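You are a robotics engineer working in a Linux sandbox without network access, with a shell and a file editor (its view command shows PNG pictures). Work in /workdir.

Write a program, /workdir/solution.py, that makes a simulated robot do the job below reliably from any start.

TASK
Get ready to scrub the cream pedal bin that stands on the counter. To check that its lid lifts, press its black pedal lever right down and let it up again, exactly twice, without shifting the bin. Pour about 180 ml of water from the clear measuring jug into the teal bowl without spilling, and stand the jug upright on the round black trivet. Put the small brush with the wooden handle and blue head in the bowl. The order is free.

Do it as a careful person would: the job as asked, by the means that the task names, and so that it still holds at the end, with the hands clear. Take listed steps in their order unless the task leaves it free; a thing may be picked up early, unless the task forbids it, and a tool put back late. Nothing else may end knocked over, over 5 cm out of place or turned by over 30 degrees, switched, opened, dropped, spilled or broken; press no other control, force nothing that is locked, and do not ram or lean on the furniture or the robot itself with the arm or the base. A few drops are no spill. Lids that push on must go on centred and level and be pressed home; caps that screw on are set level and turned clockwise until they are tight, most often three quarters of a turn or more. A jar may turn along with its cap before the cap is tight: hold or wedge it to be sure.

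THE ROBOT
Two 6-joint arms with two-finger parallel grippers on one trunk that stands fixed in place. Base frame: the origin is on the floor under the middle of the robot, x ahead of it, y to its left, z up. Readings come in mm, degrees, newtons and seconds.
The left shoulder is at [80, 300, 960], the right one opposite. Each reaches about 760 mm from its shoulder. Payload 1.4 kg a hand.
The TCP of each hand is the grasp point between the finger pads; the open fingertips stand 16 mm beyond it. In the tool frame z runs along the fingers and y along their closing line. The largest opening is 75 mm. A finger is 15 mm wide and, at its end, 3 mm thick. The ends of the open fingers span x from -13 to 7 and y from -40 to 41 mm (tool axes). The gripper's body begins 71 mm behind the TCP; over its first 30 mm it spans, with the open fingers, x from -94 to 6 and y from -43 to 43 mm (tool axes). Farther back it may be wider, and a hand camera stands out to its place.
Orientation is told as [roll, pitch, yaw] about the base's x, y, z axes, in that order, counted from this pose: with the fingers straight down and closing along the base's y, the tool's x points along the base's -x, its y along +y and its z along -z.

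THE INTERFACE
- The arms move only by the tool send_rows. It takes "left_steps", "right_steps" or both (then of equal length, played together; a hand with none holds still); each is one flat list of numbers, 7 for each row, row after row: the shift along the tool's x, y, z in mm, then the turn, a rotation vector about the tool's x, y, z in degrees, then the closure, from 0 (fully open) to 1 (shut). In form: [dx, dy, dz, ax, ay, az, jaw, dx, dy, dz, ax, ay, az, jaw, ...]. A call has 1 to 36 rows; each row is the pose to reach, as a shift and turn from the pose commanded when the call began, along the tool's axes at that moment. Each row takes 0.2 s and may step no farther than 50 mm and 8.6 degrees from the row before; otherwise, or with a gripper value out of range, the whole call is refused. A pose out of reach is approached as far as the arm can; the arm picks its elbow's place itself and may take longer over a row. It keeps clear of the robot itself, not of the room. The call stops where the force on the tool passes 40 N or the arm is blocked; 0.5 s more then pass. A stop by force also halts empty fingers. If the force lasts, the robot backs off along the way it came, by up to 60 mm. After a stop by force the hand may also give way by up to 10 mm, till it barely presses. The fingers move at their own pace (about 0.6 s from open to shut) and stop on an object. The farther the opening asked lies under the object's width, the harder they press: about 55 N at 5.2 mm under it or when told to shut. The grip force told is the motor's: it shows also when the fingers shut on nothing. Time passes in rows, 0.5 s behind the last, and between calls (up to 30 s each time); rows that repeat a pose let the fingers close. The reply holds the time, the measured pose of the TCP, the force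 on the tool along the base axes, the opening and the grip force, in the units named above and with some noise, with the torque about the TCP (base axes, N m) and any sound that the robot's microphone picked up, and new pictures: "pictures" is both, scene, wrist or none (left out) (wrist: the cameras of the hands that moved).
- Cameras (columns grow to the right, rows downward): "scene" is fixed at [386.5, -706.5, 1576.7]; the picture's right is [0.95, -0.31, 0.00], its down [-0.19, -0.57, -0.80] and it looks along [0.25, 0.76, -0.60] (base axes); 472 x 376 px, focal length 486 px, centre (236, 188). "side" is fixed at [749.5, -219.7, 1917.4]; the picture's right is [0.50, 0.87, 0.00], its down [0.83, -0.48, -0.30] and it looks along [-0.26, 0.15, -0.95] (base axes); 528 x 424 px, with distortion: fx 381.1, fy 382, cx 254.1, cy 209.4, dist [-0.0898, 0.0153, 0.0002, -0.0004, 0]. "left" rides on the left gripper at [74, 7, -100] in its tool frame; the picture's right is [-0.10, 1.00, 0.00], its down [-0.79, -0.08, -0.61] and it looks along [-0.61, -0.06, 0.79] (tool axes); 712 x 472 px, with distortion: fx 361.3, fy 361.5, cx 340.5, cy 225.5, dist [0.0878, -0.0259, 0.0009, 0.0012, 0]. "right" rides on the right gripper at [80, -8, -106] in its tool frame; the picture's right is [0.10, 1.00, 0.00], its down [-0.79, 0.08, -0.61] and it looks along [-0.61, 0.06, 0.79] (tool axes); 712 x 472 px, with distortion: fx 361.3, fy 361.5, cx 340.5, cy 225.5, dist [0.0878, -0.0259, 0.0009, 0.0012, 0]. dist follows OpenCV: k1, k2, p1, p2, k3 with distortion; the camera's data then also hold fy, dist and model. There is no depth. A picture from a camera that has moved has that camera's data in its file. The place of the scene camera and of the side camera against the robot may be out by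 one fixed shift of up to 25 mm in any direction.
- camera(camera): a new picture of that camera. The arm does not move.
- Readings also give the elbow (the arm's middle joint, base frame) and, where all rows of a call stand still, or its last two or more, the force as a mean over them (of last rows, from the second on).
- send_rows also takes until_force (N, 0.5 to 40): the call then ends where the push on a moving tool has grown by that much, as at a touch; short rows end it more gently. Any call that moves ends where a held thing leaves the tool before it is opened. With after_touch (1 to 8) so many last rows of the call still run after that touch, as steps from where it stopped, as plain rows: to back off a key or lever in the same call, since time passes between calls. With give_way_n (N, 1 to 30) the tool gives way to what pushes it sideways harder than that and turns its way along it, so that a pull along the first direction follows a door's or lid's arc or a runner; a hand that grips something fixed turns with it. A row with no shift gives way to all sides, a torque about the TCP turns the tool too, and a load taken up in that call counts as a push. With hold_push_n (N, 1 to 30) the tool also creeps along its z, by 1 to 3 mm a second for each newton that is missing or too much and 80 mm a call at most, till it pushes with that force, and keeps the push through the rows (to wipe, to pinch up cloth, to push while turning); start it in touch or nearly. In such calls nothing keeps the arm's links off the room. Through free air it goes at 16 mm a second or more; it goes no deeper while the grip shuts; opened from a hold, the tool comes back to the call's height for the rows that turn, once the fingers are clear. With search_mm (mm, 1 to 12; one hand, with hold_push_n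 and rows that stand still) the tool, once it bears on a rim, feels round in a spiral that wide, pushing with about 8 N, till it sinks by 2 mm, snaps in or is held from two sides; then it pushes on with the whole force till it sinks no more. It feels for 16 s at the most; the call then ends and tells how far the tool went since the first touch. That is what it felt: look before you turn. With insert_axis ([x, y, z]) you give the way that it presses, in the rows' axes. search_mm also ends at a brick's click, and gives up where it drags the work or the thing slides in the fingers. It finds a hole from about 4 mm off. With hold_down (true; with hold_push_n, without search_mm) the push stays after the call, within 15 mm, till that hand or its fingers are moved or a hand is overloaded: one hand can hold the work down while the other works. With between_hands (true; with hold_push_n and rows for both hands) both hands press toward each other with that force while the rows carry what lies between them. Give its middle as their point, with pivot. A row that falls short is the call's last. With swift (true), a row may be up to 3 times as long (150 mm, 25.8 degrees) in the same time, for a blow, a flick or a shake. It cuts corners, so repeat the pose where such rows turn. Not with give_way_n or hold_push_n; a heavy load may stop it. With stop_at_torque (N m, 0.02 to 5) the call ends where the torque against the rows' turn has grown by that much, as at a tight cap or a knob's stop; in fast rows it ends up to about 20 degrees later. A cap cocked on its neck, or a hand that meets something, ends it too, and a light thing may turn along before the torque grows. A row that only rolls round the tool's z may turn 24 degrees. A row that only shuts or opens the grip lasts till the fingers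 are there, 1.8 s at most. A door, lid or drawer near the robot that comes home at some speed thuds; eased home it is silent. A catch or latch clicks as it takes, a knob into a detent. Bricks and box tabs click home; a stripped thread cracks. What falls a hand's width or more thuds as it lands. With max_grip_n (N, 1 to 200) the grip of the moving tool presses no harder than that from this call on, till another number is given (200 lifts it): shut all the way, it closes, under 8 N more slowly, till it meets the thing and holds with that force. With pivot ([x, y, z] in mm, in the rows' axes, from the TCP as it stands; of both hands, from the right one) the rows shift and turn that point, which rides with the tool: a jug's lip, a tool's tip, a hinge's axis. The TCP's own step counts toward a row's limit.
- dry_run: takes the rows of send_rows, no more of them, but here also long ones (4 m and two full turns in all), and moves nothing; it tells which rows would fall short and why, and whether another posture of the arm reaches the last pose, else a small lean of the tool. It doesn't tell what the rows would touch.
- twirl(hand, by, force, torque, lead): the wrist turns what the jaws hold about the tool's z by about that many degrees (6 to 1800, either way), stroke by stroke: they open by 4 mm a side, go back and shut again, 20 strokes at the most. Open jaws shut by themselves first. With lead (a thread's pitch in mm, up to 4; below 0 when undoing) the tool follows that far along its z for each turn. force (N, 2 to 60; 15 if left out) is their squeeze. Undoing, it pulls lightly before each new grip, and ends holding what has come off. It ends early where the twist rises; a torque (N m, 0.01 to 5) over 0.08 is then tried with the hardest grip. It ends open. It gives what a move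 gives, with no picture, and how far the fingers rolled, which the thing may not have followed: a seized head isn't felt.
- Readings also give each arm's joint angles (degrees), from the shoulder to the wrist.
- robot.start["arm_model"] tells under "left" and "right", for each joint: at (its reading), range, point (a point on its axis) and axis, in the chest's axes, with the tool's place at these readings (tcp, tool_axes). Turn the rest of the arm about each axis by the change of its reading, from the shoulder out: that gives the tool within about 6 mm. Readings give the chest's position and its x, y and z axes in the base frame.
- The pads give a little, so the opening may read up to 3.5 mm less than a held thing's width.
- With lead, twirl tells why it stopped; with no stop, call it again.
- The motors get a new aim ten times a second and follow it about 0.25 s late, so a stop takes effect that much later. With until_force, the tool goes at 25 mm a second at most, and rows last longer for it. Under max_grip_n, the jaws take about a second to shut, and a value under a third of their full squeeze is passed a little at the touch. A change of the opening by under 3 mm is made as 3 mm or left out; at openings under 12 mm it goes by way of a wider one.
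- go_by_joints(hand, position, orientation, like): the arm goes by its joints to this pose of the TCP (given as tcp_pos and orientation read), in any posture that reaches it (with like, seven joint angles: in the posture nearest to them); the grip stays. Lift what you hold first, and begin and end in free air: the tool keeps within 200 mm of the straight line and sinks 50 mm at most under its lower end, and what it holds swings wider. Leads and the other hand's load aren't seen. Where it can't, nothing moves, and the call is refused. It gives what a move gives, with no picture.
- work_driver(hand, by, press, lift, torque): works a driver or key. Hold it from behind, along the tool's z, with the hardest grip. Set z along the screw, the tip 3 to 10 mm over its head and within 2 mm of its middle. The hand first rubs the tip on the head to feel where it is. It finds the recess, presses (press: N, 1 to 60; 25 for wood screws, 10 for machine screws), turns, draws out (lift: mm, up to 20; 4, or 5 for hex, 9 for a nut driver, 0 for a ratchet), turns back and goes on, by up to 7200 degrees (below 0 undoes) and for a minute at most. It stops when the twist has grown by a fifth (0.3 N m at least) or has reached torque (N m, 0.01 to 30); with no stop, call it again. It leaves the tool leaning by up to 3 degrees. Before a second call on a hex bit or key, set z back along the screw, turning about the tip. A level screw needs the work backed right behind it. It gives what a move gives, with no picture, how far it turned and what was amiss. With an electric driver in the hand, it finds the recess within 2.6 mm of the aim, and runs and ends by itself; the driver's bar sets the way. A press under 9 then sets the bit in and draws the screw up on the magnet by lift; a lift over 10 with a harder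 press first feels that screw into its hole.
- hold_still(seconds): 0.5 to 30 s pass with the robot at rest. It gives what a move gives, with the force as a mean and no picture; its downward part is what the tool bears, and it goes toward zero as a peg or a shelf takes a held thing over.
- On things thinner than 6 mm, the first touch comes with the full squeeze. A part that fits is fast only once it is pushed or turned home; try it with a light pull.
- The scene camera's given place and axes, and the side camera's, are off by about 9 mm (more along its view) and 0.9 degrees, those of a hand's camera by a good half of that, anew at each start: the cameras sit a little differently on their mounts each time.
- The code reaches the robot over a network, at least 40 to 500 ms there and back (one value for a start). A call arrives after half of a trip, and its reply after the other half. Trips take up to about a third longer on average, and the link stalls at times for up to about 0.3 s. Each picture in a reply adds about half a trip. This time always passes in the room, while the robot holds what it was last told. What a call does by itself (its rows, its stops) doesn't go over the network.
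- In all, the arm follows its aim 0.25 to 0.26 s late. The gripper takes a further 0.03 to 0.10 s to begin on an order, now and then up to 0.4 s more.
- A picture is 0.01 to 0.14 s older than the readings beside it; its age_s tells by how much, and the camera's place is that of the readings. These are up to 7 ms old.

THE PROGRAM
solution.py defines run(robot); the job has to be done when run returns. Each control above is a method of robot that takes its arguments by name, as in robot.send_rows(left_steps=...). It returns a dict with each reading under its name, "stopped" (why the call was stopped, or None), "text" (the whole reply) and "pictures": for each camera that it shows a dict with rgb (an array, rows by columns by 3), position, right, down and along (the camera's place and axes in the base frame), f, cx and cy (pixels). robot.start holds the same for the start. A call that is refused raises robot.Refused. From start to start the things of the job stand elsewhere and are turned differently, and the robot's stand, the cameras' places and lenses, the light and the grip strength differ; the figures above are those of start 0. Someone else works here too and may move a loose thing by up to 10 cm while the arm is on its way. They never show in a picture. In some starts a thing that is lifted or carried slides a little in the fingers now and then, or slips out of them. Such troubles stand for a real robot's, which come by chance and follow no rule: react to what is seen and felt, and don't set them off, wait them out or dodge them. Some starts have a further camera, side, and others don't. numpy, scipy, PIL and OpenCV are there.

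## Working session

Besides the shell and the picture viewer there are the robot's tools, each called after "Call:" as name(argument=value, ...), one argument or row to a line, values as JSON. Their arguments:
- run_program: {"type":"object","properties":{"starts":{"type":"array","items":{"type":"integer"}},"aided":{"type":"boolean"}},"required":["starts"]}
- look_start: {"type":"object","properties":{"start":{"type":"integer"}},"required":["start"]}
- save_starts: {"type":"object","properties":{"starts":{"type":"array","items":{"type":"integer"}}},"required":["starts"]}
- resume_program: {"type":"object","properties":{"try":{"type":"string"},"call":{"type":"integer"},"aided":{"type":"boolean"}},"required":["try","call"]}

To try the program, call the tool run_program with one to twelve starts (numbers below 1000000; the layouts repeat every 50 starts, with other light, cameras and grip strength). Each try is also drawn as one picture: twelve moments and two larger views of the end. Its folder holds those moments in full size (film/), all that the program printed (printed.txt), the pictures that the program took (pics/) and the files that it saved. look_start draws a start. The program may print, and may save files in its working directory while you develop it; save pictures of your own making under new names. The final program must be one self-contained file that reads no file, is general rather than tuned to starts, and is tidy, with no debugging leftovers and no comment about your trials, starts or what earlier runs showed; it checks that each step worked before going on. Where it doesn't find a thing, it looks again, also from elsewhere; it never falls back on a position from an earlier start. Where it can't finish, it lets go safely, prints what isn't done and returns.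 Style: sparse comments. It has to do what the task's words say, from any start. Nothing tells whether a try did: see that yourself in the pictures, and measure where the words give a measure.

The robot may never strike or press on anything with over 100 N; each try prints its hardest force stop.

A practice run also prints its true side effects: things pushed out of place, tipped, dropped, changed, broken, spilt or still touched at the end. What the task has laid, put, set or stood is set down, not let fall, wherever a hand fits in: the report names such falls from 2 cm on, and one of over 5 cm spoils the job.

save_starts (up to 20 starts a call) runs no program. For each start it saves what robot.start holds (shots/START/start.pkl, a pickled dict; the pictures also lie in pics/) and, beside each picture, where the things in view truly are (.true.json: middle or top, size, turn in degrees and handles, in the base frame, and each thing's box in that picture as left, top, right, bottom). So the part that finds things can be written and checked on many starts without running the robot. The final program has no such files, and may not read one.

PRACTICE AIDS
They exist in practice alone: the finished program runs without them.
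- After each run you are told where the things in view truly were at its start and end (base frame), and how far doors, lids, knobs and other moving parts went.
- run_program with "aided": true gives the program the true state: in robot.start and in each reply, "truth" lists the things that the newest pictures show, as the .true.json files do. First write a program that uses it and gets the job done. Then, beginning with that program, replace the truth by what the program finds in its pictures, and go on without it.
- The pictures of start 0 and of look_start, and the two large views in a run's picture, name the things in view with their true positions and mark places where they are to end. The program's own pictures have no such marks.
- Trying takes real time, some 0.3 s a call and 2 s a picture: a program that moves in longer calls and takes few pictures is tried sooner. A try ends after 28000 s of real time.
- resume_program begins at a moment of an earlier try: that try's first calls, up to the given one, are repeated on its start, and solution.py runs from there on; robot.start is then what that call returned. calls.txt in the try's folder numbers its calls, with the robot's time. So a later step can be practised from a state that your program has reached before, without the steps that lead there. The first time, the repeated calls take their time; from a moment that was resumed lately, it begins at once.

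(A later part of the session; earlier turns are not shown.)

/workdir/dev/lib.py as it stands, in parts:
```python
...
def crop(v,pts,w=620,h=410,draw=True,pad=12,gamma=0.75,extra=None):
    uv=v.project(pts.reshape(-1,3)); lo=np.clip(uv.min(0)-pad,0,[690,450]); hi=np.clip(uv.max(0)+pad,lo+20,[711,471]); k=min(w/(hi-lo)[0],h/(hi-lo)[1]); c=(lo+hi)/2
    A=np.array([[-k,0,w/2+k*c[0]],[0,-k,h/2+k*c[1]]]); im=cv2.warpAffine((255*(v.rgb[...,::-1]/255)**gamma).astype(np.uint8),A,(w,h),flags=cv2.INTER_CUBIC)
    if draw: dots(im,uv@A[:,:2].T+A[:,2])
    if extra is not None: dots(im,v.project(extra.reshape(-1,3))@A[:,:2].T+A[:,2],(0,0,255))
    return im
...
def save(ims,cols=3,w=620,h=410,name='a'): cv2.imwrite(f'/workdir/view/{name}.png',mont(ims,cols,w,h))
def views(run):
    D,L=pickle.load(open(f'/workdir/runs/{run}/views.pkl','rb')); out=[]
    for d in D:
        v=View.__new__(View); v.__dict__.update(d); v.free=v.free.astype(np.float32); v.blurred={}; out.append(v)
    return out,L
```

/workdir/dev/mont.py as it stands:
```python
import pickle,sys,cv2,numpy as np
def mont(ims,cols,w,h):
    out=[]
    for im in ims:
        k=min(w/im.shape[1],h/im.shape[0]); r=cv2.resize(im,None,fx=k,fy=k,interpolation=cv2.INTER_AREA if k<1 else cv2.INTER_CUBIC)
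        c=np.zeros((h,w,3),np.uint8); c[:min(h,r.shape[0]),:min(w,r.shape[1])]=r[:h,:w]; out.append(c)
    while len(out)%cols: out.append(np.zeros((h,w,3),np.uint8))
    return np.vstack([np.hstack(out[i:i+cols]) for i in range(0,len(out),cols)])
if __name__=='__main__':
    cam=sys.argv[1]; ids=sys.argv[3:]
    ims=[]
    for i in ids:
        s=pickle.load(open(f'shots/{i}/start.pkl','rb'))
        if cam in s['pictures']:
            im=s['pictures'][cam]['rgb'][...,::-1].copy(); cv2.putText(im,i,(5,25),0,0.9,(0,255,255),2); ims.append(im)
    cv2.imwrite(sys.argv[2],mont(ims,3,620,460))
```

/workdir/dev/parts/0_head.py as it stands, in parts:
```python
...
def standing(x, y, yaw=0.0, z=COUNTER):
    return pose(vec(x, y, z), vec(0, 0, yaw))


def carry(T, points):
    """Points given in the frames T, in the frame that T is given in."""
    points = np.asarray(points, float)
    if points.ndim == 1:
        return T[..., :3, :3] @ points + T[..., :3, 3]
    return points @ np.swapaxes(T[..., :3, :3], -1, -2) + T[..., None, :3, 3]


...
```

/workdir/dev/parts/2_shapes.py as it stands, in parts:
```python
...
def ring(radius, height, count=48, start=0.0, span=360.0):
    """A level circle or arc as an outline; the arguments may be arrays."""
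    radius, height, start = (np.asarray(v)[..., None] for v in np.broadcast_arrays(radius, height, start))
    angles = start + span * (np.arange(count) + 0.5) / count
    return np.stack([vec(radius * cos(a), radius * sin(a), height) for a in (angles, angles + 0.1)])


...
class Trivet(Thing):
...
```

```bash
cd /workdir; cat dev/parts/5*.py; cat dev/build.sh dev/n.sh dev/spy.py dev/fmt.py dev/lib.py dev/ed.py
```

```text
# ----------------------------------------------------------------- the job

PEDAL_TRAVEL = 26.0
READY = 42.0  # a tilt of the jug at which nothing flows yet


class Job(Scene):
    def __init__(self, robot):
        super().__init__(robot)
        self.presses, self.poured = 0, 0.0

    def ease(self, arm, poses, skip=(), opening=None, floor=COUNTER):
        """How comfortably the hand passes through each row of poses; below zero it cannot."""
        q = arm.solve(poses)
        return np.minimum(2 * joint_room(q), self.room(arm.balls(q, opening), skip, floor)).min(-1)

    def holder(self, thing):
        return next((arm for arm in self.arms if arm.held is thing), None)

    def approach(self, arm, thing, stations):
        """Go through poses given in a thing's frame, checking at each that it is still there."""
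        self.make_way(arm, arm.solve(thing.T @ stations))
        self.travel(arm, arm.solve(thing.T @ stations[0]))
        for station in stations:
            arm.move(thing.T @ station, mm=12)
            arm.settle()
            arm.way_out.insert(0, arm.goal)
            view = self.look(arm)
            seen = self.confirm(thing, view)
            agrees = norm(carry(seen, thing.marks) - carry(thing.T, thing.marks), axis=1).max() < 6
            thing.views = thing.views[-2:] + [view] if agrees else [view]
            thing.T = thing.refine(thing.views, seen)[0]
            note("approach", thing.name, thing.T)

    def take(self, arm, thing, stations, opening):
        """Grip a thing at the last of the stations."""
        arm.opening = OPEN
        self.approach(arm, thing, stations[:-1])
        arm.grip(opening)
        arm.move(pose(4 * Z) @ thing.T @ stations[-1], mm=6)
        arm.settle()
        thing.T = self.confirm(thing, self.look(arm, False), 9)
        arm.move(thing.T @ stations[-1], mm=1.5)
        arm.grip(0)
        note("gripped", arm.width, inv(thing.T) @ arm.T)
        if not thing.widths[0] < arm.width < thing.widths[1]:
            arm.grip(opening)
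            raise Trouble(f"the fingers missed the {thing.name}")
        miss = inv(arm.T) @ thing.T @ stations[-1]
        arm.hold = pose(miss[:3, 3] * (1 - Y), turn_of(miss) * Y) @ inv(stations[-1])
        arm.held, arm.rest = thing, (arm.goal @ arm.hold)[2, 3]
        arm.way_out, arm.release = [], (opening, inv(stations[-1]) @ stations[-2::-1])

    def check_hold(self, arm):
        """See how the held thing lies in the fingers; tell whether it has slid."""
        thing, view = arm.held, self.look(arm, False)
        T, score = thing.refine([view], arm.T @ arm.hold, vec(1.5, 0.3, 1.5, 0.3, 1.5, 0.5), arm.T)
        change = inv(arm.T) @ T @ inv(arm.hold)
        note("hold", thing.name, T, score, change[:3, 3], turn_of(change), thing.evidence([view], T, 0.7), arm.width)
        shift, turn = change[:3, 3] * (1 - Y), turn_of(change) * Y
        slid = score > 0.8 * thing.enough and (norm(shift) > 3 or norm(turn) > 1.5)
        if slid:
            arm.hold = pose(shift, turn) @ arm.hold
        return slid

    def bring(self, arm, T):
        """Carry the held thing to the pose T."""
        arm.settle(4, 2)
        self.travel(arm, arm.solve(T @ inv(arm.hold)))
        if self.check_hold(arm):
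            arm.move(T @ inv(arm.hold), mm=8)
        arm.settle()

    def put(self, arm, T):
        """Lower the held thing to the pose T and let go of it."""
        hand, (opening, way_out) = T @ inv(arm.hold), arm.release
        arm.rest, way_out = T[2, 3], pose((hand - arm.goal)[:3, 3]) @ arm.goal @ way_out
        arm.move(pose(11 * Z) @ hand, mm=5, degrees=2)
        arm.settle()
        arm.move(pose(-2 * Z) @ hand, mm=1.2)
        note("put", arm.held.name, T, arm.T @ arm.hold); self.look(arm, False)
        arm.held.T, arm.held, arm.way_out = T, None, list(way_out)
        arm.grip(arm.width + 8)
        arm.grip(opening)
        arm.back_out()

    def try_pedal(self):
        self.find(self.bin)
        touch = tool(Bin.PEDAL, 0, 55) @ pose(-FINGERTIP)
        stations = pose([(-55, 0, 55), (-3, 0, 18)]) @ touch
        arm = max(self.arms, key=lambda arm: joint_room(arm.solve(self.bin.T @ touch)))
        arm.opening = 0
        self.approach(arm, self.bin, stations)
        while self.presses < 2:
            self.press(arm, self.bin.T @ touch)
        arm.back_out()

    def press(self, arm, touch):
        """Bear the pedal right down, harder if need be, then ease it up."""
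        now = np.zeros(2)

        def bear(*stages):
            """Go through stages of (depth, newtons, rows) in one call; tell the depth reached."""
            nonlocal now
            rows = []
            for *stage, count in stages:
                rows, now = rows + list(np.linspace(now, stage, count + 1)[1:]), stage
            depths, newtons = np.transpose(rows)
            arm.play(arm.solve(pose(vec(0, 0, -depths)) @ touch), newtons)
            note("bear", now, carry(arm.T, FINGERTIP) - carry(touch, FINGERTIP), pedal(arm))
            return (carry(touch, FINGERTIP) - carry(arm.T, FINGERTIP))[2]

        arm.move(pose(8 * Z) @ touch, mm=6)
        arm.settle()
        top = depth = bear((0, 0, 3), (1, 4, 4))
        if abs(top) > 9:
            raise Trouble("the pedal is not where it was seen")
        bottom = top + PEDAL_TRAVEL
        self.presses += 1
        for newtons in (21, 25, 29):
            depth = bear((depth + 3, 13, 5), (bottom + 6, newtons, 15), (bottom + 6, newtons, 4), (bottom, 4, 8))
            if depth > bottom - 1:
                break
        bear((bottom - 2, 0, 3), (top, 0, 24), (top - 12, 0, 4))
        if depth < bottom - 6:
            self.presses -= 1
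            raise Trouble("the pedal did not go down")

    def pouring(self, spot, tilts):
        """The poses of the jug as it tips toward a spot, which is a pose taken from the bowl's place."""
        back = np.interp(tilts, (0, 45, 60, 90), (95, 25, 14, 10))
        height = np.interp(tilts, (0, 30, 45, 60, 70, 80, 95), (185, 155, 129, 106, 94, 87, 85))
        return pose(self.bowl.place) @ spot[..., None, :, :] @ pose(vec(-back, 0, height), vec(0, tilts, 0)) @ pose(-Jug.LIP)

    def pouring_spot(self, arm, hold):
        """The best spot to pour toward and its ease; it lies short of the middle of a far bowl."""
        yaw, short = grid(np.arange(-180, 180, 10), (0, 12, 22, 30)).T
        spots = pose(short[:, None] * unit((arm.base - self.bowl.place) * vec(1, 1, 0)), vec(0, 0, yaw))
        poses = self.pouring(spots, np.arange(0, 91, 15))
        ease = np.minimum(self.ease(arm, poses @ inv(hold), [self.jug, self.bowl], 10, 0),
                          self.room(carry_balls(poses, Jug.skin), [self.jug, self.bowl, self.trivet, self.brush], 0).min(-1))
        best = (np.minimum(ease, 10 + 0.2 * ease) - 0.4 * short).argmax()
        return spots[best], ease[best]

    def take_jug(self):
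        jug = self.jug
        self.find(jug)
        if jug.ml is None:
            jug.ml = jug.water(jug.views, jug.T, 360)
        if jug.ml is None:
            raise Trouble("the water in the jug is not to be seen")
        options = []
        for arm in self.arms:
            for side in (1, -1):
                stations = tool(vec(-96, -side * vec(119, 64, 9), (121, 86, 81)), 90 * side, 68)
                ease = min(self.ease(arm, jug.T @ stations, [jug], 40) + 10, self.pouring_spot(arm, inv(stations[-1]))[1])
                options.append((ease, arm, stations))
        note("take_jug", [o[0] for o in options])
        ease, arm, stations = max(options, key=lambda option: option[0])
        if ease < 0:
            raise Trouble("the jug's handle is out of reach")
        self.take(arm, jug, stations, 40)
        arm.move(pose(10 * Z) @ arm.goal, mm=1.2)
        arm.move(pose(30 * Z - 15 * unit((jug.place - arm.base) * vec(1, 1, 0))) @ arm.goal, mm=5)
        self.check_hold(arm)
        return arm

    def pour(self):
        """Pour in ever smaller portions, while the free hand reads the level in the bowl."""
        jug, bowl = self.jug, self.bowl
        self.find(bowl, 1)
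        arm = self.holder(jug) or self.take_jug()
        spot, ease = self.pouring_spot(arm, arm.hold)
        note("pour", spot, ease)
        if ease < 0:
            raise Trouble("the bowl is out of reach")

        def tip(to, step):
            now = tilt_of(arm.goal @ arm.hold)
            arm.move(*self.pouring(spot, np.linspace(now, to, int(abs(to - now) / step) + 2)) @ inv(arm.hold), mm=12)

        def tilt_keeping(ml):
            return np.interp(ml, KEPT[::-1], TILTS[::-1])

        sweep = arm.balls(arm.solve(self.pouring(spot, np.arange(0, 91, 15)) @ inv(arm.hold))).reshape(-1, 4)
        self.confirm(bowl, self.look_at(bowl, bowl.T, keep_off=sweep))
        self.bring(arm, self.pouring(spot, [0])[0])
        ready = min(READY, tilt_keeping(jug.ml) - 12)
        arm.way_out = list(self.pouring(spot, np.linspace(ready, 0, 12)) @ inv(arm.hold))
        tip(ready, 3)
        arm.settle()
        bowl.T = self.confirm(bowl, self.look_at(bowl, bowl.T, keep_off=sweep))
        extra = 0.0
        for _ in range(8):
            missing = POUR_ML - self.poured
            if missing < 7:
                return arm.back_out()
            portion = missing if missing < 32 else 0.65 * missing
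            tilt = min(tilt_keeping(jug.ml - portion) + extra, 95)
            self.check_hold(arm)
            tip(tilt_keeping(jug.ml) + extra - 4, 2)
            tip(tilt, 0.4)
            arm.stay(20)
            note("tilt", tilt, arm.T @ arm.hold, arm.goal @ arm.hold); self.look(arm, False)
            tip(ready, 2)
            arm.stay(10)
            view = self.look(self.other(arm))
            level = bowl.water([view], self.confirm(bowl, view), 200)
            if level is not None and abs(level - self.poured - portion) < 70:
                portion = level - self.poured
            self.poured, jug.ml = self.poured + portion, jug.ml - portion
            extra = tilt - tilt_keeping(jug.ml)
            note("poured", self.poured, jug.ml, extra)
        raise Trouble(f"only {self.poured:.0f} ml came out")

    def stand_jug(self):
        jug, trivet = self.jug, self.trivet
        arm = self.holder(jug) or self.take_jug()
        self.find(trivet, 1)
        x, y, yaw = grid((-10, 0, 10), (-10, 0, 10), np.arange(-180, 180, 10)).T
        goals = standing(x, y, yaw, Trivet.TOP)
        poses = pose([trivet.place * vec(1, 1, 0) + lift * Z for lift in (0, 25)]) @ goals[:, None]
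        hands = np.concatenate([poses @ inv(arm.hold), poses[:, :1] @ inv(arm.hold) @ arm.release[1]], 1)
        merit = np.minimum(self.ease(arm, hands, [trivet, self.brush], floor=0), 30) - 0.3 * np.hypot(x, y)
        merit -= 0.03 * abs(wrap(yaw - heading((arm.T @ arm.hold)[:, 0])))
        if self.brush.T is not None:
            fist = balls(carry(self.brush.T, grid((-200, -135), 0, (50, 100, 150))), 50)
            merit += 0.5 * np.minimum(gaps(carry_balls(poses[:, 0], Jug.skin), fist).min(1), 40)
        goal = goals[merit.argmax()]
        note("stand", goal, merit.max())
        self.bring(arm, poses[merit.argmax(), 1])
        trivet.T = self.confirm(trivet, self.look_at(trivet, trivet.T))
        self.check_hold(arm)
        self.put(arm, pose(trivet.place * vec(1, 1, 0)) @ goal)
        self.find(jug, z=Trivet.TOP)
        note("left in jug", jug.water(jug.views, jug.T, 360), jug.ml)
        if norm((jug.place - trivet.place)[:2]) > 35:
            raise Trouble("the jug is not on the trivet's middle")

    def laying(self, yaw):
        """The brush level over the bowl, then with its tip low on the far side and its handle on the rim."""
        over_bowl = standing(*self.bowl.place[:2], np.asarray(yaw)[..., None])
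        return over_bowl @ pose([(50, 0, 96), (47, 0, 24)], [(0, 0, 0), (0, 19.3, 0)]) @ pose(-Brush.TIP)

    def laying_yaw(self, arm, hold):
        """The best heading for the brush in the bowl, and its ease."""
        yaws = np.arange(-180, 180, 10)
        ease = self.ease(arm, self.laying(yaws) @ inv(hold), [self.brush, self.bowl], 40, 0)
        return yaws[ease.argmax()], ease.max()

    def take_brush(self):
        brush = self.brush
        self.find(brush)
        options = []
        for arm in self.arms:
            for along, yaw, lean in grid((-150, -135, -115, -90), (0, 180), np.arange(10, 56, 5)):
                grasp = tool((along, 0, 0), yaw, lean) @ pose(-FINGERTIP)
                stations = pose(grid(0, 0, (35, 15, 0))) @ grasp @ pose(grid(0, 0, (-45, -15, 0)))
                ease = min(self.ease(arm, brush.T @ stations, [brush], 45, 0), self.laying_yaw(arm, inv(grasp))[1])
                options.append((min(ease, 22) - 0.15 * lean - 0.1 * abs(along + 130), ease, arm, stations, (along, yaw, lean)))
        _, ease, arm, stations, dbg = max(options, key=lambda option: option[0])
        note("take_brush", arm.hand, ease, dbg)
        if ease < -4:
            raise Trouble("the brush is out of reach")
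        self.take(arm, brush, stations, 45)

        # The head may lie under the bowl's rim, so it swings out as it rises.
        x, y, swing = grid((-30, -15, 0, 15, 30), (-30, -15, 0, 15, 30), (-14, -7, 0, 7, 14)).T[..., None]
        share, pivot = vec(0.3, 0.7, 1, 1), arm.goal[:3, 3]
        hands = pose(pivot + vec(x * share, y * share, (10, 25, 50, 85)), vec(0, 0, swing * share)) @ pose(-pivot) @ arm.goal
        from_bowl = self.bowl.gaps(carry_balls(hands @ arm.hold, Brush.skin)).min((1, 2))
        merit = np.minimum(np.minimum(self.ease(arm, hands, [self.bowl], floor=0), from_bowl), 14)
        arm.move(*hands[(merit - 0.03 * norm(np.c_[x, y, swing], axis=1)).argmax()], mm=6, degrees=2)
        note("lift", merit.max())
        self.check_hold(arm)
        return arm

    def brush_in_bowl(self):
        brush, views = self.brush, []
        for _ in range(2):
            views.append(self.look_at(brush, brush.T, views))
        turn, out, aside = grid(np.arange(-24, 25, 4), np.arange(32, 66, 4), np.arange(-15, 16, 5)).T
        height = np.interp(out, Bowl.RADII, Bowl.HEIGHTS) + 5
        trials = (standing(*self.bowl.place[:2], heading(brush.T[:, 0]) + turn)
                  @ pose(vec(out, aside, height), vec(0, heading(vec(out + 77, 67 - height)), 0)) @ pose(-Brush.TIP))
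        T, score = brush.refine(views, trials[brush.evidence(views, trials, 3.0).mean(1).argmax()], vec(2, 2, 2, 2, 1, 1))
        note("in bowl", "brush", T, score, brush.evidence(views, T, 0.7), carry(T, Brush.TIP) - self.bowl.place)
        brush.T = T
        return score > brush.enough and norm(brush.place - self.bowl.place - 30 * Z) < 55

    def lay_brush(self):
        brush, bowl = self.brush, self.bowl
        self.find(bowl)
        note('final level', bowl.water(bowl.views, bowl.T, 200))
        arm = self.holder(brush) or self.take_brush()
        yaw, ease = self.laying_yaw(arm, arm.hold)
        note("lay", yaw, ease)
        if ease < -4:
            raise Trouble("the bowl is out of reach")
        self.bring(arm, self.laying(yaw)[0])
        bowl.T = self.confirm(bowl, self.look(arm))
        self.put(arm, self.laying(yaw)[1])
        if not self.brush_in_bowl():
            raise Trouble("the brush has not stayed in the bowl")

    def recover(self):
        """After a trouble: forget what has slipped away, and get the hands into free air."""
        for arm in self.arms:
            with suppress(Trouble):
                arm.stay(3)
            if arm.held and arm.width < arm.held.widths[0]:
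                thing, (opening, way_out) = arm.held, arm.release
                T = arm.T @ arm.hold
                thing.T = standing(*T[:2, 3], heading(T[:, 0]))
                arm.held, arm.opening, arm.aim, arm.way_out = None, opening, arm.q, list(arm.T @ way_out)
            with suppress(Trouble):
                arm.back_out()

    def finish(self):
        for arm in self.arms:
            if arm.held:
                self.bring(arm, pose(30 * Z) @ arm.held.T)
                self.put(arm, arm.held.T)
        for arm in self.arms:
            self.park(arm)

    def attempt(self, step, name):
        for _ in range(4):
            try:
                note("STEP", name)
                step()
                return True
            except (Trouble, self.robot.Refused) as trouble:
                reason = trouble
                note("TROUBLE", trouble)
                self.recover()
        print(f"Not done: {name} ({reason})")
        return False


def run(robot):
    job = Job(robot)
    if job.attempt(job.survey, "any of the job"):
        job.attempt(job.try_pedal, "pressing the pedal twice")
        job.attempt(job.pour, "pouring 180 ml into the bowl")
        job.attempt(job.stand_jug, "standing the jug on the trivet")
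        job.attempt(job.lay_brush, "putting the brush in the bowl")
    job.attempt(job.finish, "clearing the hands")
cd /workdir/dev; cat parts/*.py $1 fmt.py spy.py > ../solution.py; python -c "import sys; sys.path.insert(0,'..'); sys.dont_write_bytecode=True; import solution"
# n.sh run [extra grep -v patterns]
r=$1; shift; p=""; for x in relocate route look_at survey calibrate approach "$@"; do p="$p -e $x"; done
grep -v $p /workdir/runs/$r/notes.txt | cut -c1-175


# ---- dev only
import pickle, time, traceback
VIEWS = []; LOG = []; TAG = ['']
NAMES = {'jug': 'measuring jug', 'bowl': 'teal bowl', 'brush': 'pastry brush', 'trivet': 'trivet', 'bin': 'pedal bin'}
def true_of(name):
    for x in (LOG[-1][2].get('truth') or []) if LOG else []:
        if x['name'] == NAMES[name] and 'centre' in x:
            c, yaw = np.array(x['centre']), x['yaw']
            if name == 'jug' and x['tilt'] < 10: yaw = wrap(yaw + 180); c = c + vec(16.5 * cos(yaw), 16.5 * sin(yaw), -72)
            if name == 'brush': c = c + 74 * vec(cos(yaw) * cos(x['tilt']), sin(yaw) * cos(x['tilt']), -sin(x['tilt'])) - 5.5 * Z
            return 'TRUE<%.0f %.0f %.0f y%.0f t%.0f>' % (*c, yaw, x['tilt'])
    return ''
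def note(*a):
    if a[0] == 'STEP': TAG[0] = a[1].split()[0]
    t = true_of(a[1]) if len(a) > 1 and isinstance(a[1], str) and a[1] in NAMES and a[0] not in ('look_at', 'water') else ''
    with open('notes.txt', 'a') as f: print('%d/%d' % (len(LOG), len(VIEWS) - 1), *map(fmt, a), t, file=f)
def pedal(arm):
    return [x.get('now') for x in LOG[-1][2].get('truth') or [] if x['name'] == 'pedal']
_picture = Arm.picture
def _pic(self):
    v = _picture(self); v.tag = TAG[0]; v.n = len(LOG); v.truth = LOG[-1][2].get('truth'); v.hold = self.hold; v.mount = self.mount; VIEWS.append(v); return v
Arm.picture = _pic
_play = Arm.play
def _pl(self, way, push=0.0):
    try: _play(self, way, push)
    finally: LOG[-1][1].update(hand=self.hand, aim=self.aim, q=self.q, trim=self.trim, sense=self.sense, base=self.base, held=self.held and self.held.name, hold=self.hold)
Arm.play = _pl
class Spy:
    def __init__(s, robot): s.r = robot; s.start = robot.start; s.Refused = robot.Refused
    def __getattr__(s, n):
        def f(**kw):
            r = getattr(s.r, n)(**kw); LOG.append((n, {k: v for k, v in kw.items() if 'steps' not in k}, {k: v for k, v in r.items() if k != 'pictures'}))
            if r.get('sound'): note('SOUND', r['sound'])
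            if r.get('stopped'): note('STOPPED', r['stopped'])
            return r
        return f
_run = run
def run(robot):
    t = time.process_time()
    try: _run(Spy(robot))
    finally:
        pickle.dump(([dict({k: x for k, x in v.__dict__.items() if k not in ('arm', 'blurred', 'edges', 'features', 'free', 'tints')}, hand=v.arm.hand, free=v.free > 0) for v in VIEWS], LOG), open('views.pkl', 'wb'))
        note('cpu', round(time.process_time() - t), 'time', LOG[-1][2].get('t'))


def fmt(a):
    if isinstance(a, np.ndarray) and a.shape == (4, 4):
        return '<%.1f %.1f %.1f y%.1f t%.1f>' % (*a[:3, 3], heading(a[:, 0]), tilt_of(a))
    if isinstance(a, (np.ndarray, list, tuple)) and np.ndim(a):
        return '[' + ' '.join(fmt(x) for x in a) + ']'
    if isinstance(a, (float, np.floating, np.ndarray)):
        return ('%.2f' if abs(a) < 1 else '%.1f') % a
    return str(a)
import glob,pickle,sys,time
for _f in sorted(glob.glob('/workdir/dev/parts/*.py')): exec(compile(open(_f).read(),_f,'exec'))
from mont import mont
exec(open('/workdir/dev/fmt.py').read())
QUIET=[False]
def note(*a):
    if not QUIET[0]: print(*map(fmt,a))
np.set_printoptions(precision=1,suppress=True,linewidth=200)
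def load(run,tags=None):
    out=[]
    for tag,r,c in pickle.load(open(f'/workdir/runs/{run}/log.pkl','rb')):
        if 'left_tcp_pos' in r: last=r
        for n,p in r['pictures'].items():
            if n in('left','right') and (tags is None or tag in tags) and tag!='start':
                v=View(p); v.hand=n; v.tag=tag; v.truth={x['name']:x for x in r.get('truth',[]) if 'centre' in x}; out.append(v)
                v.joints=inverse(BASES[n],read_pose(last,n)); v.mount=inv(read_pose(last,n))@v.T; v.width=last[n+'_width']
    return out
def hide_hand(v):
    for s in(1,-1): v.hide((FINGER+v.width/2*Y)*vec(1,s,1),v.mount)
    v.hide(PALM,v.mount)
def cal(n):
    V=load(f'004_start{n}',['move']); C=pickle.load(open(f'/workdir/dev/cal_004_start{n}.pkl','rb'))[1]; M=pickle.load(open('/workdir/dev/ties.pkl','rb'))[n][3]
    for v,c,m in zip(V,C,M): v.T=c; v.mount=m; hide_hand(v)
    return V
def start_truth(n):
    import json
    t={}
    for c in('scene','side'):
        for x in json.load(open(f'/workdir/shots/{n%50}/pics/000_{c}.true.json'))['things']:
            t[x['name']]=dict(x,centre=x.get('centre',x.get('top')))
    j=t['measuring jug']; az=wrap(j['yaw']+180)
    return dict(jug=np.r_[np.array(j['centre'][:2])+16.5*vec(cos(az),sin(az)),az],bowl=np.array(t['teal bowl']['centre'][:2]),trivet=np.r_[t['trivet']['centre'][:2],t['trivet']['yaw']],brush=np.r_[t['pastry brush']['centre'][:2],t['pastry brush']['yaw']],bin=np.array(t['pedal']['centre'][:2])+[150,0])
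def rect(v,P):
    uv=np.clip(v.project(P),-9,9999).astype(np.float32); return cv2.remap(v.rgb[...,::-1].copy(),uv[...,0],uv[...,1],cv2.INTER_CUBIC)
def dots(im,uv,col=(0,255,255),k=1):
    for u in np.clip(((uv.reshape(-1,2)+.5)*k-.5),-5000,5000): cv2.circle(im,(int(u[0]*16),int(u[1]*16)),12,col,-1,cv2.LINE_AA,4)
def crop(v,pts,w=620,h=410,draw=True,pad=12,gamma=0.75,extra=None):
    uv=v.project(pts.reshape(-1,3)); lo=np.clip(uv.min(0)-pad,0,[690,450]); hi=np.clip(uv.max(0)+pad,lo+20,[711,471]); k=min(w/(hi-lo)[0],h/(hi-lo)[1]); c=(lo+hi)/2
    A=np.array([[-k,0,w/2+k*c[0]],[0,-k,h/2+k*c[1]]]); im=cv2.warpAffine((255*(v.rgb[...,::-1]/255)**gamma).astype(np.uint8),A,(w,h),flags=cv2.INTER_CUBIC)
    if draw: dots(im,uv@A[:,:2].T+A[:,2])
    if extra is not None: dots(im,v.project(extra.reshape(-1,3))@A[:,:2].T+A[:,2],(0,0,255))
    return im
def plane(v,o,a,b,ra,rb,k=4,tick=10,gamma=.75):
    A,B=np.meshgrid(np.arange(*ra,1/k),np.arange(rb[1],rb[0],-1/k)); im=rect(v,o+A[...,None]*a+B[...,None]*b); im=(255*(im/255)**gamma).astype(np.uint8)
    for x in range(ra[0],ra[1],tick):
        for y in range(rb[0],rb[1],tick): cv2.circle(im,(int((x-ra[0])*k),int((rb[1]-y)*k)),2 if x%50==0 and y%50==0 else 1,(0,0,255) if x==0 or y==0 else (0,255,255),-1)
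    return im
def save(ims,cols=3,w=620,h=410,name='a'): cv2.imwrite(f'/workdir/view/{name}.png',mont(ims,cols,w,h))
def views(run):
    D,L=pickle.load(open(f'/workdir/runs/{run}/views.pkl','rb')); out=[]
    for d in D:
        v=View.__new__(View); v.__dict__.update(d); v.free=v.free.astype(np.float32); v.blurred={}; out.append(v)
    return out,L
class F:
    def __init__(s,n):
        import glob; s.p=glob.glob(f'/workdir/dev/parts/{n}_*.py')[0]; s.s=open(s.p).read()
    def r(s,a,b):
        assert s.s.count(a)==1,(s.s.count(a),a); s.s=s.s.replace(a,b); open(s.p,'w').write(s.s); return s
    def span(s,a,b,new):
        assert s.s.count(a)==1,(s.s.count(a),a); i=s.s.index(a); j=s.s.index(b,i+1) if b else len(s.s); s.s=s.s[:i]+new+s.s[j:]; open(s.p,'w').write(s.s); return s
```

```bash
cd /workdir; ls runs; ls runs/014_start0 runs/014_start8; sh dev/n.sh 014_start8 bear
```

```text
003_start0
004_start0
004_start2
004_start5
004_start8
005_start0
006_start0
007_start0
008_start0
008_start2
008_start24
008_start26
008_start27
008_start8
009_start2
010_start2
011_start2
012_start1
013_start0
013_start8
014_start0
014_start8
runs/014_start0:
calls.txt
film
film.png
notes.txt
pics
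printed.txt
solution.py
views.pkl

runs/014_start8:
calls.txt
film
film.png
notes.txt
pics
printed.txt
solution.py
views.pkl
0/-1 STEP any of the job 
24/9 STEP pressing the pedal twice 
28/11 find bin <625.5 243.7 915.4 y-0.1 t0.0> 0.38 [0.39 0.36 0.44 0.33] TRUE<620 250 1087 y-90 t0>
31/12 confirm bin <626.4 243.3 915.6 y-0.2 t0.0> 0.38 1.0 [0.43 0.26 0.47 0.34] TRUE<620 250 1087 y-90 t0>
34/13 confirm bin <626.0 243.4 916.2 y-0.3 t0.0> 0.40 0.86 [0.50 0.20 0.56 0.33] TRUE<620 250 1087 y-90 t0>
45/13 STEP pouring 180 ml into the bowl 
47/14 find bowl <535.4 25.8 913.3 y-0.0 t0.0> 0.40 [0.43 0.55 0.29 0.34] TRUE<530 30 949 y-90 t0>
51/16 find jug <619.4 -188.6 915.0 y-92.1 t0.0> 0.32 [0.29 0.24 0.53 0.21] TRUE<617 -185 915 y-91 t0>
51/16 water jug 255.7 37.0 0.28 
51/16 take_jug [-12.4 -124.8 31.9 -128.4] 
54/17 confirm jug <623.1 -189.7 914.9 y-88.8 t0.0> 0.22 6.6 [0.31 0.24 0.00 0.34] TRUE<617 -185 915 y-91 t0>
57/18 confirm jug <619.1 -189.3 914.4 y-91.0 t0.0> 0.21 6.1 [0.33 0.24 0.00 0.27] TRUE<617 -185 915 y-91 t0>
60/19 confirm jug <619.4 -190.7 913.6 y-90.0 t0.0> 0.22 2.8 [0.27 0.31 0.00 0.28] TRUE<617 -185 915 y-91 t0>
62/19 gripped 9.5 <-95.6 -7.6 80.8 y-87.3 t111.9> 
65/20 hold jug <611.2 -192.9 944.0 y-89.5 t2.0> 0.23 [0.32 -0.70 3.2] [-0.82 -2.1 1.7] [0.31 0.37 0.00 0.24] 9.5 TRUE<604 -191 946 y-91 t2>
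65/20 pour <-0.0 -0.0 0.0 y-30.0 t0.0> 42.6 
67/21 confirm bowl <535.5 22.4 913.6 y-0.0 t0.0> 0.37 3.4 [0.49 0.42 0.28 0.31] TRUE<530 30 949 y-90 t0>
71/22 hold jug <390.7 114.0 949.1 y-30.0 t1.3> 0.17 [-3.7 -0.45 5.7] [-0.54 -0.15 1.3] [0.32 0.19 0.00 0.19] 9.5 TRUE<382 111 946 y-31 t4>
77/23 confirm bowl <533.7 23.7 914.4 y-0.0 t0.0> 0.26 2.9 [0.32 0.18 0.22 0.32] TRUE<530 30 949 y-90 t0>
78/24 hold jug <378.9 125.8 985.1 y-30.9 t44.2> 0.20 [3.4 0.14 4.3] [-0.05 -3.9 2.1] [0.40 0.22 0.00 0.20] 9.5 TRUE<403 96 1048 y147 t44>
81/24 tilt 71.3 <384.6 111.1 1033.5 y-28.5 t71.1> <384.0 110.1 1029.2 y-30.0 t71.3> 
85/26 confirm bowl <536.2 21.7 913.5 y-0.0 t0.0> 0.28 3.3 [0.35 0.23 0.23 0.33] TRUE<530 30 949 y-90 t0>
85/26 water bowl 110.2 26.0 0.21 
85/26 poured 110.2 145.4 0.55 
86/27 hold jug <377.3 119.3 1002.2 y-27.5 t43.4> 0.19 [0.65 0.33 -2.3] [-0.42 0.55 2.1] [0.38 0.26 0.00 0.15] 9.5 TRUE<407 93 1066 y150 t43>
89/27 tilt 75.2 <385.8 110.4 1040.7 y-28.8 t74.8> <386.0 109.0 1037.3 y-30.0 t75.2> 
93/29 confirm bowl <535.6 21.9 913.7 y-0.0 t0.0> 0.33 2.7 [0.40 0.34 0.24 0.33] TRUE<530 30 949 y-90 t0>
93/29 water bowl 151.6 30.0 0.21 
93/29 poured 151.6 104.0 0.91 
94/30 hold jug <372.2 115.8 998.7 y-28.1 t44.1> 0.19 [-0.89 0.23 -4.7] [-1.1 1.7 2.0] [0.39 0.27 0.00 0.11] 9.5 TRUE<403 93 1060 y149 t44>
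97/30 tilt 77.8 <387.7 108.7 1045.2 y-28.9 t77.4> <387.7 108.0 1042.7 y-30.0 t77.8> 
101/32 confirm bowl <535.6 22.1 914.3 y-0.0 t0.0> 0.31 2.4 [0.39 0.27 0.25 0.33] TRUE<530 30 949 y-90 t0>
101/32 water bowl 153.8 30.2 0.27 
101/32 poured 153.8 101.8 3.3 
102/33 hold jug <374.7 118.2 995.6 y-29.8 t44.1> 0.18 [-2.1 0.78 0.46] [-0.28 1.1 2.4] [0.36 0.24 0.00 0.13] 9.2 TRUE<405 95 1056 y149 t44>
105/33 tilt 80.2 <389.2 107.0 1049.5 y-29.4 t80.0> <389.6 106.9 1047.7 y-30.0 t80.2> 
109/35 confirm bowl <535.3 22.3 914.0 y-0.0 t0.0> 0.31 2.2 [0.39 0.28 0.25 0.32] TRUE<530 30 949 y-90 t0>
109/35 water bowl 168.4 31.5 0.26 
109/35 poured 168.4 87.3 4.5 
110/36 hold jug <375.0 121.7 992.5 y-28.0 t43.9> 0.20 [2.4 0.04 1.1] [-1.3 -1.5 1.7] [0.39 0.31 0.00 0.13] 9.2 TRUE<404 94 1056 y149 t44>
113/36 tilt 81.4 <389.4 106.4 1053.6 y-27.7 t81.1> <390.5 106.4 1050.6 y-30.0 t81.4> 
117/38 confirm bowl <535.1 22.4 914.2 y-0.0 t0.0> 0.30 1.9 [0.37 0.25 0.25 0.33] TRUE<530 30 949 y-90 t0>
117/38 water bowl 178.7 32.4 0.23 
117/38 poured 178.7 77.0 4.6 
118/38 STEP standing the jug on the trivet 
120/39 find trivet <451.8 -241.3 915.0 y75.3 t0.0> 0.31 [0.29 0.35 0.30] TRUE<439 -214 924 y83 t0>
120/39 stand <0.0 0.0 933.0 y-40.0 t0.0> 49.7 
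123/40 hold jug <454.1 -239.9 956.3 y-40.5 t1.3> 0.24 [1.9 0.36 1.3] [-0.46 -0.49 1.8] [0.41 0.24 0.00 0.32] 9.2 TRUE<446 -244 962 y-42 t6>
126/41 confirm trivet <455.0 -236.8 915.0 y76.9 t0.0> 0.24 7.9 [0.21 0.24 0.28] TRUE<439 -214 924 y83 t0>
127/42 hold jug <449.7 -240.7 954.3 y-40.6 t2.2> 0.22 [0.73 0.07 0.81] [-0.61 0.09 2.6] [0.37 0.21 0.00 0.31] 9.2 TRUE<445 -245 961 y-42 t7>
130/42 put jug <455.0 -236.8 933.0 y-40.0 t0.0> <459.7 -236.0 935.7 y-40.0 t1.0> TRUE<451 -239 938 y-42 t6>
138/45 find jug <452.6 -246.9 933.5 y-49.2 t0.0> 0.30 [0.27 0.17 0.47 0.28] TRUE<450 -243 933 y-49 t0>
138/45 water jug 30.4 6.3 0.20 
138/45 left in jug None 77.0 
138/45 STEP putting the brush in the bowl 
142/47 find bowl <533.8 24.9 915.8 y0.0 t0.0> 0.37 [0.40 0.49 0.25 0.32] TRUE<530 30 949 y-90 t0>
142/47 water bowl 191.7 33.5 0.53 
142/47 final level 191.7 
146/49 find brush <527.1 -52.6 914.9 y-0.0 t0.0> 0.42 [0.55 0.48 0.30 0.35] TRUE<524 -48 916 y0 t0>
146/49 take_brush left 35.7 [-135.0 0.00 40.0] 
151/50 confirm brush <525.9 -53.2 915.1 y-0.2 t0.0> 0.43 1.4 [0.55 0.58 0.24 0.35] TRUE<524 -48 916 y0 t0>
154/51 confirm brush <526.1 -53.2 914.7 y-0.3 t0.0> 0.41 0.65 [0.54 0.56 0.20 0.35] TRUE<524 -48 916 y0 t0>
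157/52 confirm brush <525.8 -53.6 914.3 y-0.3 t0.0> 0.40 0.78 [0.51 0.53 0.18 0.35] TRUE<524 -48 916 y0 t0>
159/52 gripped 16.2 <-139.8 2.3 17.4 y179.9 t139.9> 
160/52 lift 14.0 
161/53 hold brush <517.0 -87.4 993.0 y-15.6 t1.5> 0.34 [0.67 -0.07 -1.4] [0.03 0.51 1.3] [0.34 0.53 0.15 0.35] 16.2 TRUE<515 -85 993 y-16 t1>
161/53 lay -30 35.1 
163/54 hold brush <550.0 13.6 1004.8 y-30.7 t1.3> 0.33 [0.97 0.06 -1.9] [0.24 0.59 1.0] [0.29 0.55 0.17 0.34] 16.2 TRUE<549 15 1007 y-31 t1>
166/55 confirm bowl <535.5 23.3 914.2 y-0.0 t0.0> 0.31 2.9 [0.37 0.47 0.24 0.18] TRUE<530 30 949 y-90 t0>
168/55 put brush <554.1 12.5 947.9 y-30.0 t19.3> <552.2 12.5 948.4 y-30.4 t19.5> TRUE<551 14 949 y-31 t20>
176/58 in bowl brush <552.4 10.9 946.6 y-31.0 t19.7> 0.39 [0.47 0.56 0.23 0.32] [38.7 -25.5 23.5] TRUE<551 15 946 y-31 t20>
176/58 STEP clearing the hands 
178/58 cpu 53 time 402.8 
```

View /workdir/runs/014_start8/film.png

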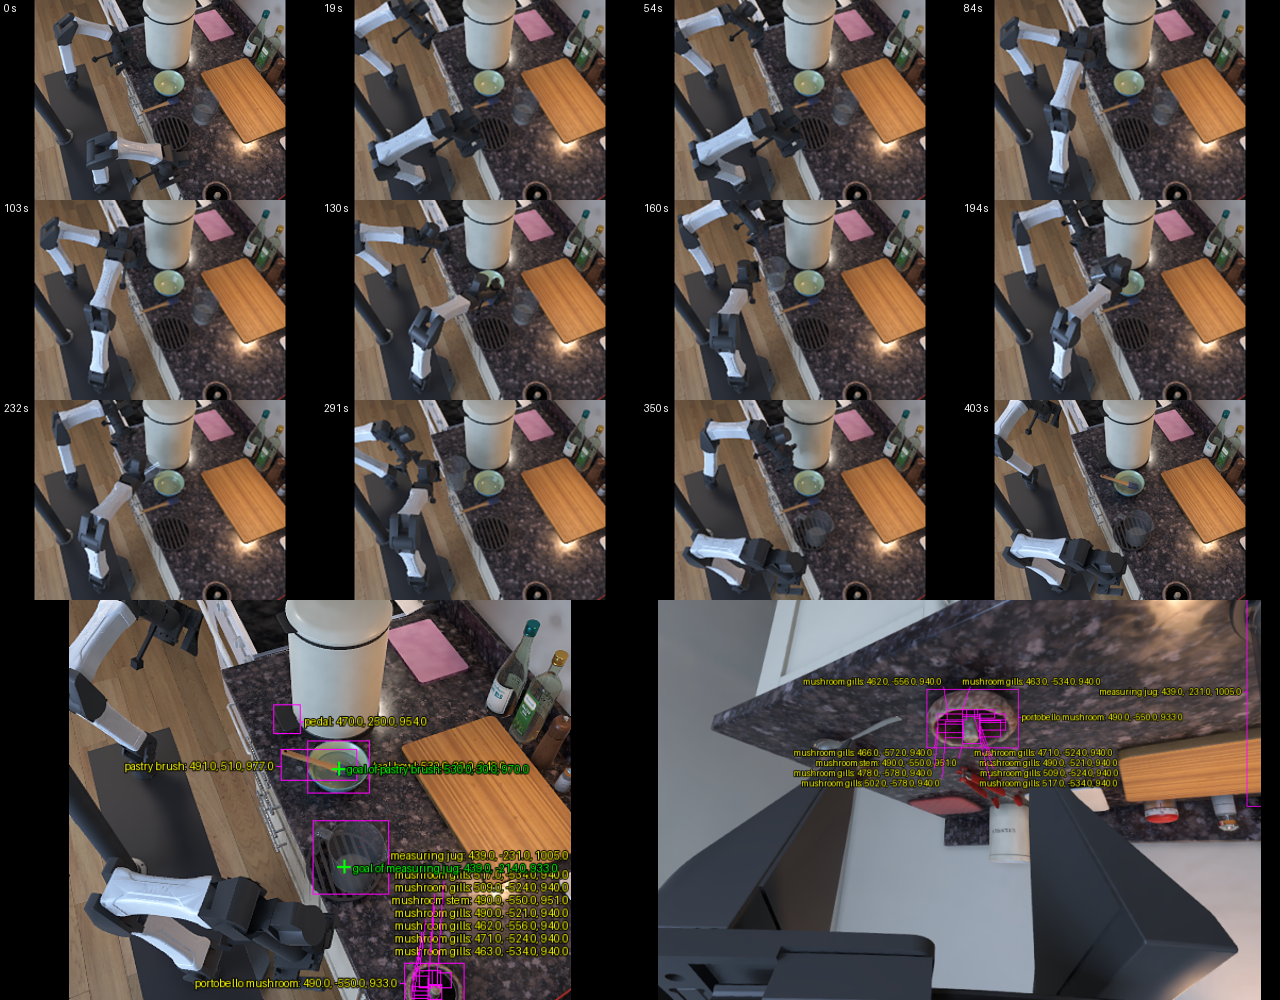

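```bash
cd /workdir; grep -h -e trivet runs/01[0-4]*/notes.txt | grep -v -e look_at -e STEP | cut -c1-150; cd dev; cat > t27.py <<'E'
from lib import *
V,L=views('014_start8')
t=Trivet(); T=standing(451.8,-241.3,75.3); T2=standing(444,-218,83)
ims=[]
for i in (39,41,44,7,8,6):
    v=V[i]; ims.append(crop(v,carry(T,ring(84,14.5)[0]),extra=carry(T2,ring(84,14.5)[0]),pad=40,gamma=.6))
save(ims)
for k in (5,20,60,100,119,125,140):
    print(k,[(x['centre'],x['yaw']) for x in L[k][2].get('truth') or [] if x['name']=='trivet'])
E
python t27.py
```

```text
24/9 survey trivet <439.1 -265.2 915.0 y1.9 t0.0> 0.28 TRUE<441 -260 924 y-177 t0>
245/61 find trivet <438.6 -264.5 915.0 y174.9 t0.0> 0.30 [0.25 0.33 0.31] TRUE<441 -260 924 y-177 t0>
249/63 find trivet <439.3 -266.7 915.0 y179.5 t0.0> 0.30 [0.24 0.35 0.32] TRUE<441 -260 924 y-177 t0>
255/65 confirm trivet <441.6 -269.2 915.0 y-180.0 t0.0> 0.26 4.1 [0.18 0.28 0.30] TRUE<441 -260 924 y-177 t0>
24/9 survey trivet <438.4 -265.6 915.0 y1.8 t0.0> 0.29 TRUE<441 -260 924 y-177 t0>
24/9 survey trivet <551.1 -228.1 915.0 y95.8 t0.0> 0.31 TRUE<551 -228 924 y-89 t0>
24/9 survey trivet <554.5 -238.6 915.0 y94.8 t0.0> 0.31 TRUE<560 -240 924 y-90 t0>
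108/33 find trivet <554.1 -238.4 915.0 y94.5 t0.0> 0.31 [0.27 0.35 0.32] TRUE<560 -240 924 y-90 t0>
121/35 confirm trivet <555.3 -238.2 915.0 y91.7 t0.0> 0.25 5.2 [0.21 0.25 0.30] TRUE<560 -240 924 y-90 t0>
24/9 survey trivet <443.3 -218.4 915.0 y83.7 t0.0> 0.31 TRUE<439 -214 924 y83 t0>
120/39 find trivet <451.8 -241.3 915.0 y75.3 t0.0> 0.31 [0.29 0.35 0.30] TRUE<439 -214 924 y83 t0>
126/41 confirm trivet <455.0 -236.8 915.0 y76.9 t0.0> 0.24 7.9 [0.21 0.24 0.28] TRUE<439 -214 924 y83 t0>Traceback (most recent call last):
  File "/workdir/dev/t27.py", line 9, in <module>
    print(k,[(x['centre'],x['yaw']) for x in L[k][2].get('truth') or [] if x['name']=='trivet'])
              ~^^^^^^^^^^
KeyError: 'centre'
```

View /workdir/view/a.png

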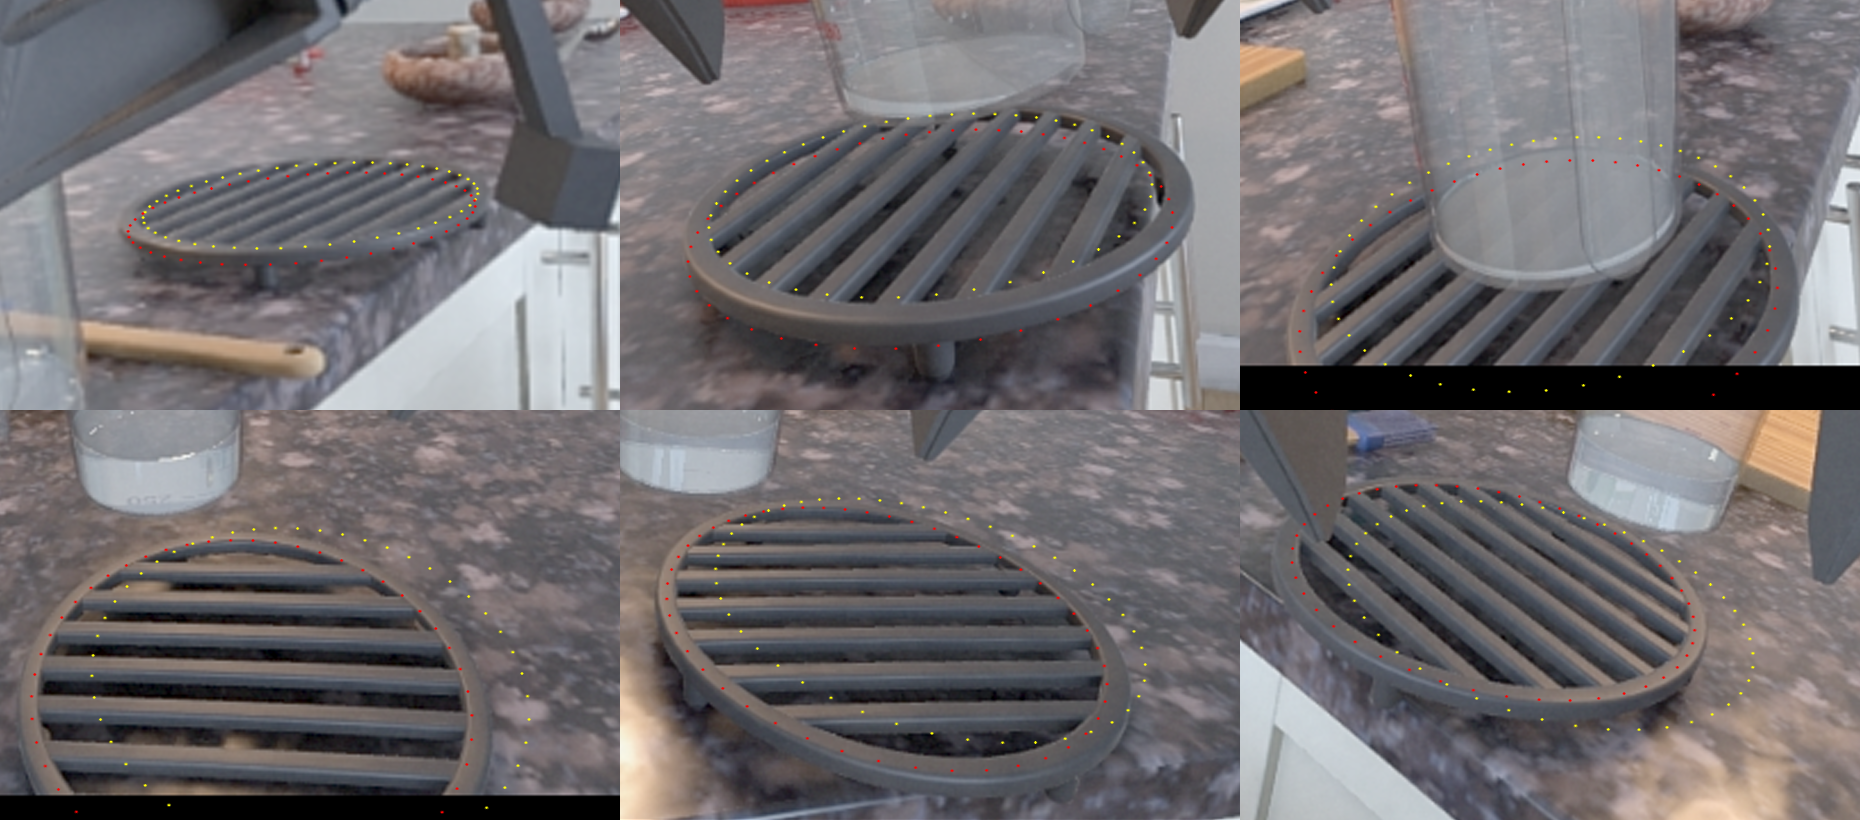

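```bash
cd /workdir; grep -e relocate runs/014_start8/notes.txt | cut -c1-130 | sed -n '8,26p'; cd dev; cat > t27.py <<'E'
from lib import *
V,L=views('014_start8')
ims=[]
for i in (19,20,22,24,25,42):
    v=V[i]; im=(255*(v.rgb[::-1,::-1,::-1]/255)**.7).astype(np.uint8); ims.append(np.ascontiguousarray(im))
save(ims)
print([x for x in V[42].truth if x['name']=='measuring jug'])
E
python t27.py
```

```text
54/17 relocate right [-0.26 -0.05 0.03 0.15 0.16 0.04] 80 3 0.26 [0.41 -1.6 -0.12] 
57/18 relocate right [0.02 -0.16 -0.02 0.20 0.04 0.15] 148 6 0.18 [-0.52 0.24 0.98] 
67/21 relocate left [0.09 0.02 0.02 -0.04 0.08 -0.07] 60 31 0.20 [0.04 0.40 -0.12] 
77/23 relocate left [0.01 -0.04 -0.12 0.01 -0.04 -0.08] 176 154 0.15 [-0.09 -0.09 0.61] 
85/26 relocate left [0.08 -0.02 -0.02 0.03 -0.01 0.03] 194 162 0.16 [-0.18 0.40 0.14] 
93/29 relocate left [0.03 -0.02 -0.02 0.02 0.02 -0.02] 179 160 0.13 [-0.12 0.16 0.19] 
101/32 relocate left [-0.00 -0.04 -0.03 0.05 0.07 -0.07] 184 168 0.15 [-0.35 0.03 0.41] 
109/35 relocate left [0.03 0.03 -0.01 -0.01 -0.02 0.01] 173 158 0.14 [0.12 0.12 -0.15] 
117/38 relocate left [0.03 0.02 -0.01 0.01 0.00 0.03] 164 140 0.14 [0.05 0.19 -0.01] 
120/39 relocate: few 0 
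126/41 relocate: few 34 
136/44 relocate left [-0.05 0.27 0.20 0.24 0.31 0.53] 106 48 0.22 [0.69 0.88 -2.6] 
138/45 relocate right [-0.16 0.23 0.09 -0.45 -0.14 0.01] 255 155 0.16 [1.7 -0.96 -0.73] 
140/46 relocate left [-0.01 -0.04 -0.09 -0.10 -0.27 -0.02] 189 59 0.23 [0.06 -0.53 0.51] 
142/47 relocate right [0.00 0.12 0.06 -0.26 -0.16 -0.10] 207 157 0.16 [1.3 0.22 -0.78] 
144/48 relocate right [0.09 0.02 -0.02 -0.11 -0.07 0.07] 169 152 0.15 [0.15 0.61 -0.05] 
146/49 relocate right [0.16 -0.11 0.02 0.30 0.05 -0.15] 345 224 0.15 [-1.4 -0.55 0.84] 
151/50 relocate left [0.17 -0.02 0.32 -0.09 0.11 0.04] 371 212 0.17 [0.88 1.2 -1.4] 
154/51 relocate left [-0.15 -0.04 0.10 -0.06 0.03 0.05] 291 97 0.16 [-0.93 -0.25 -0.17] 
[{'name': 'measuring jug', 'centre': [433.0, -234.0, 1033.0], 'size': [173.0, 120.0, 145.0], 'yaw': 138.0, 'tilt': 7, 'foot_top_z': [952.0, 1114.0], 'handles': [[374.0, -180.0, 1043.0]]}]
```

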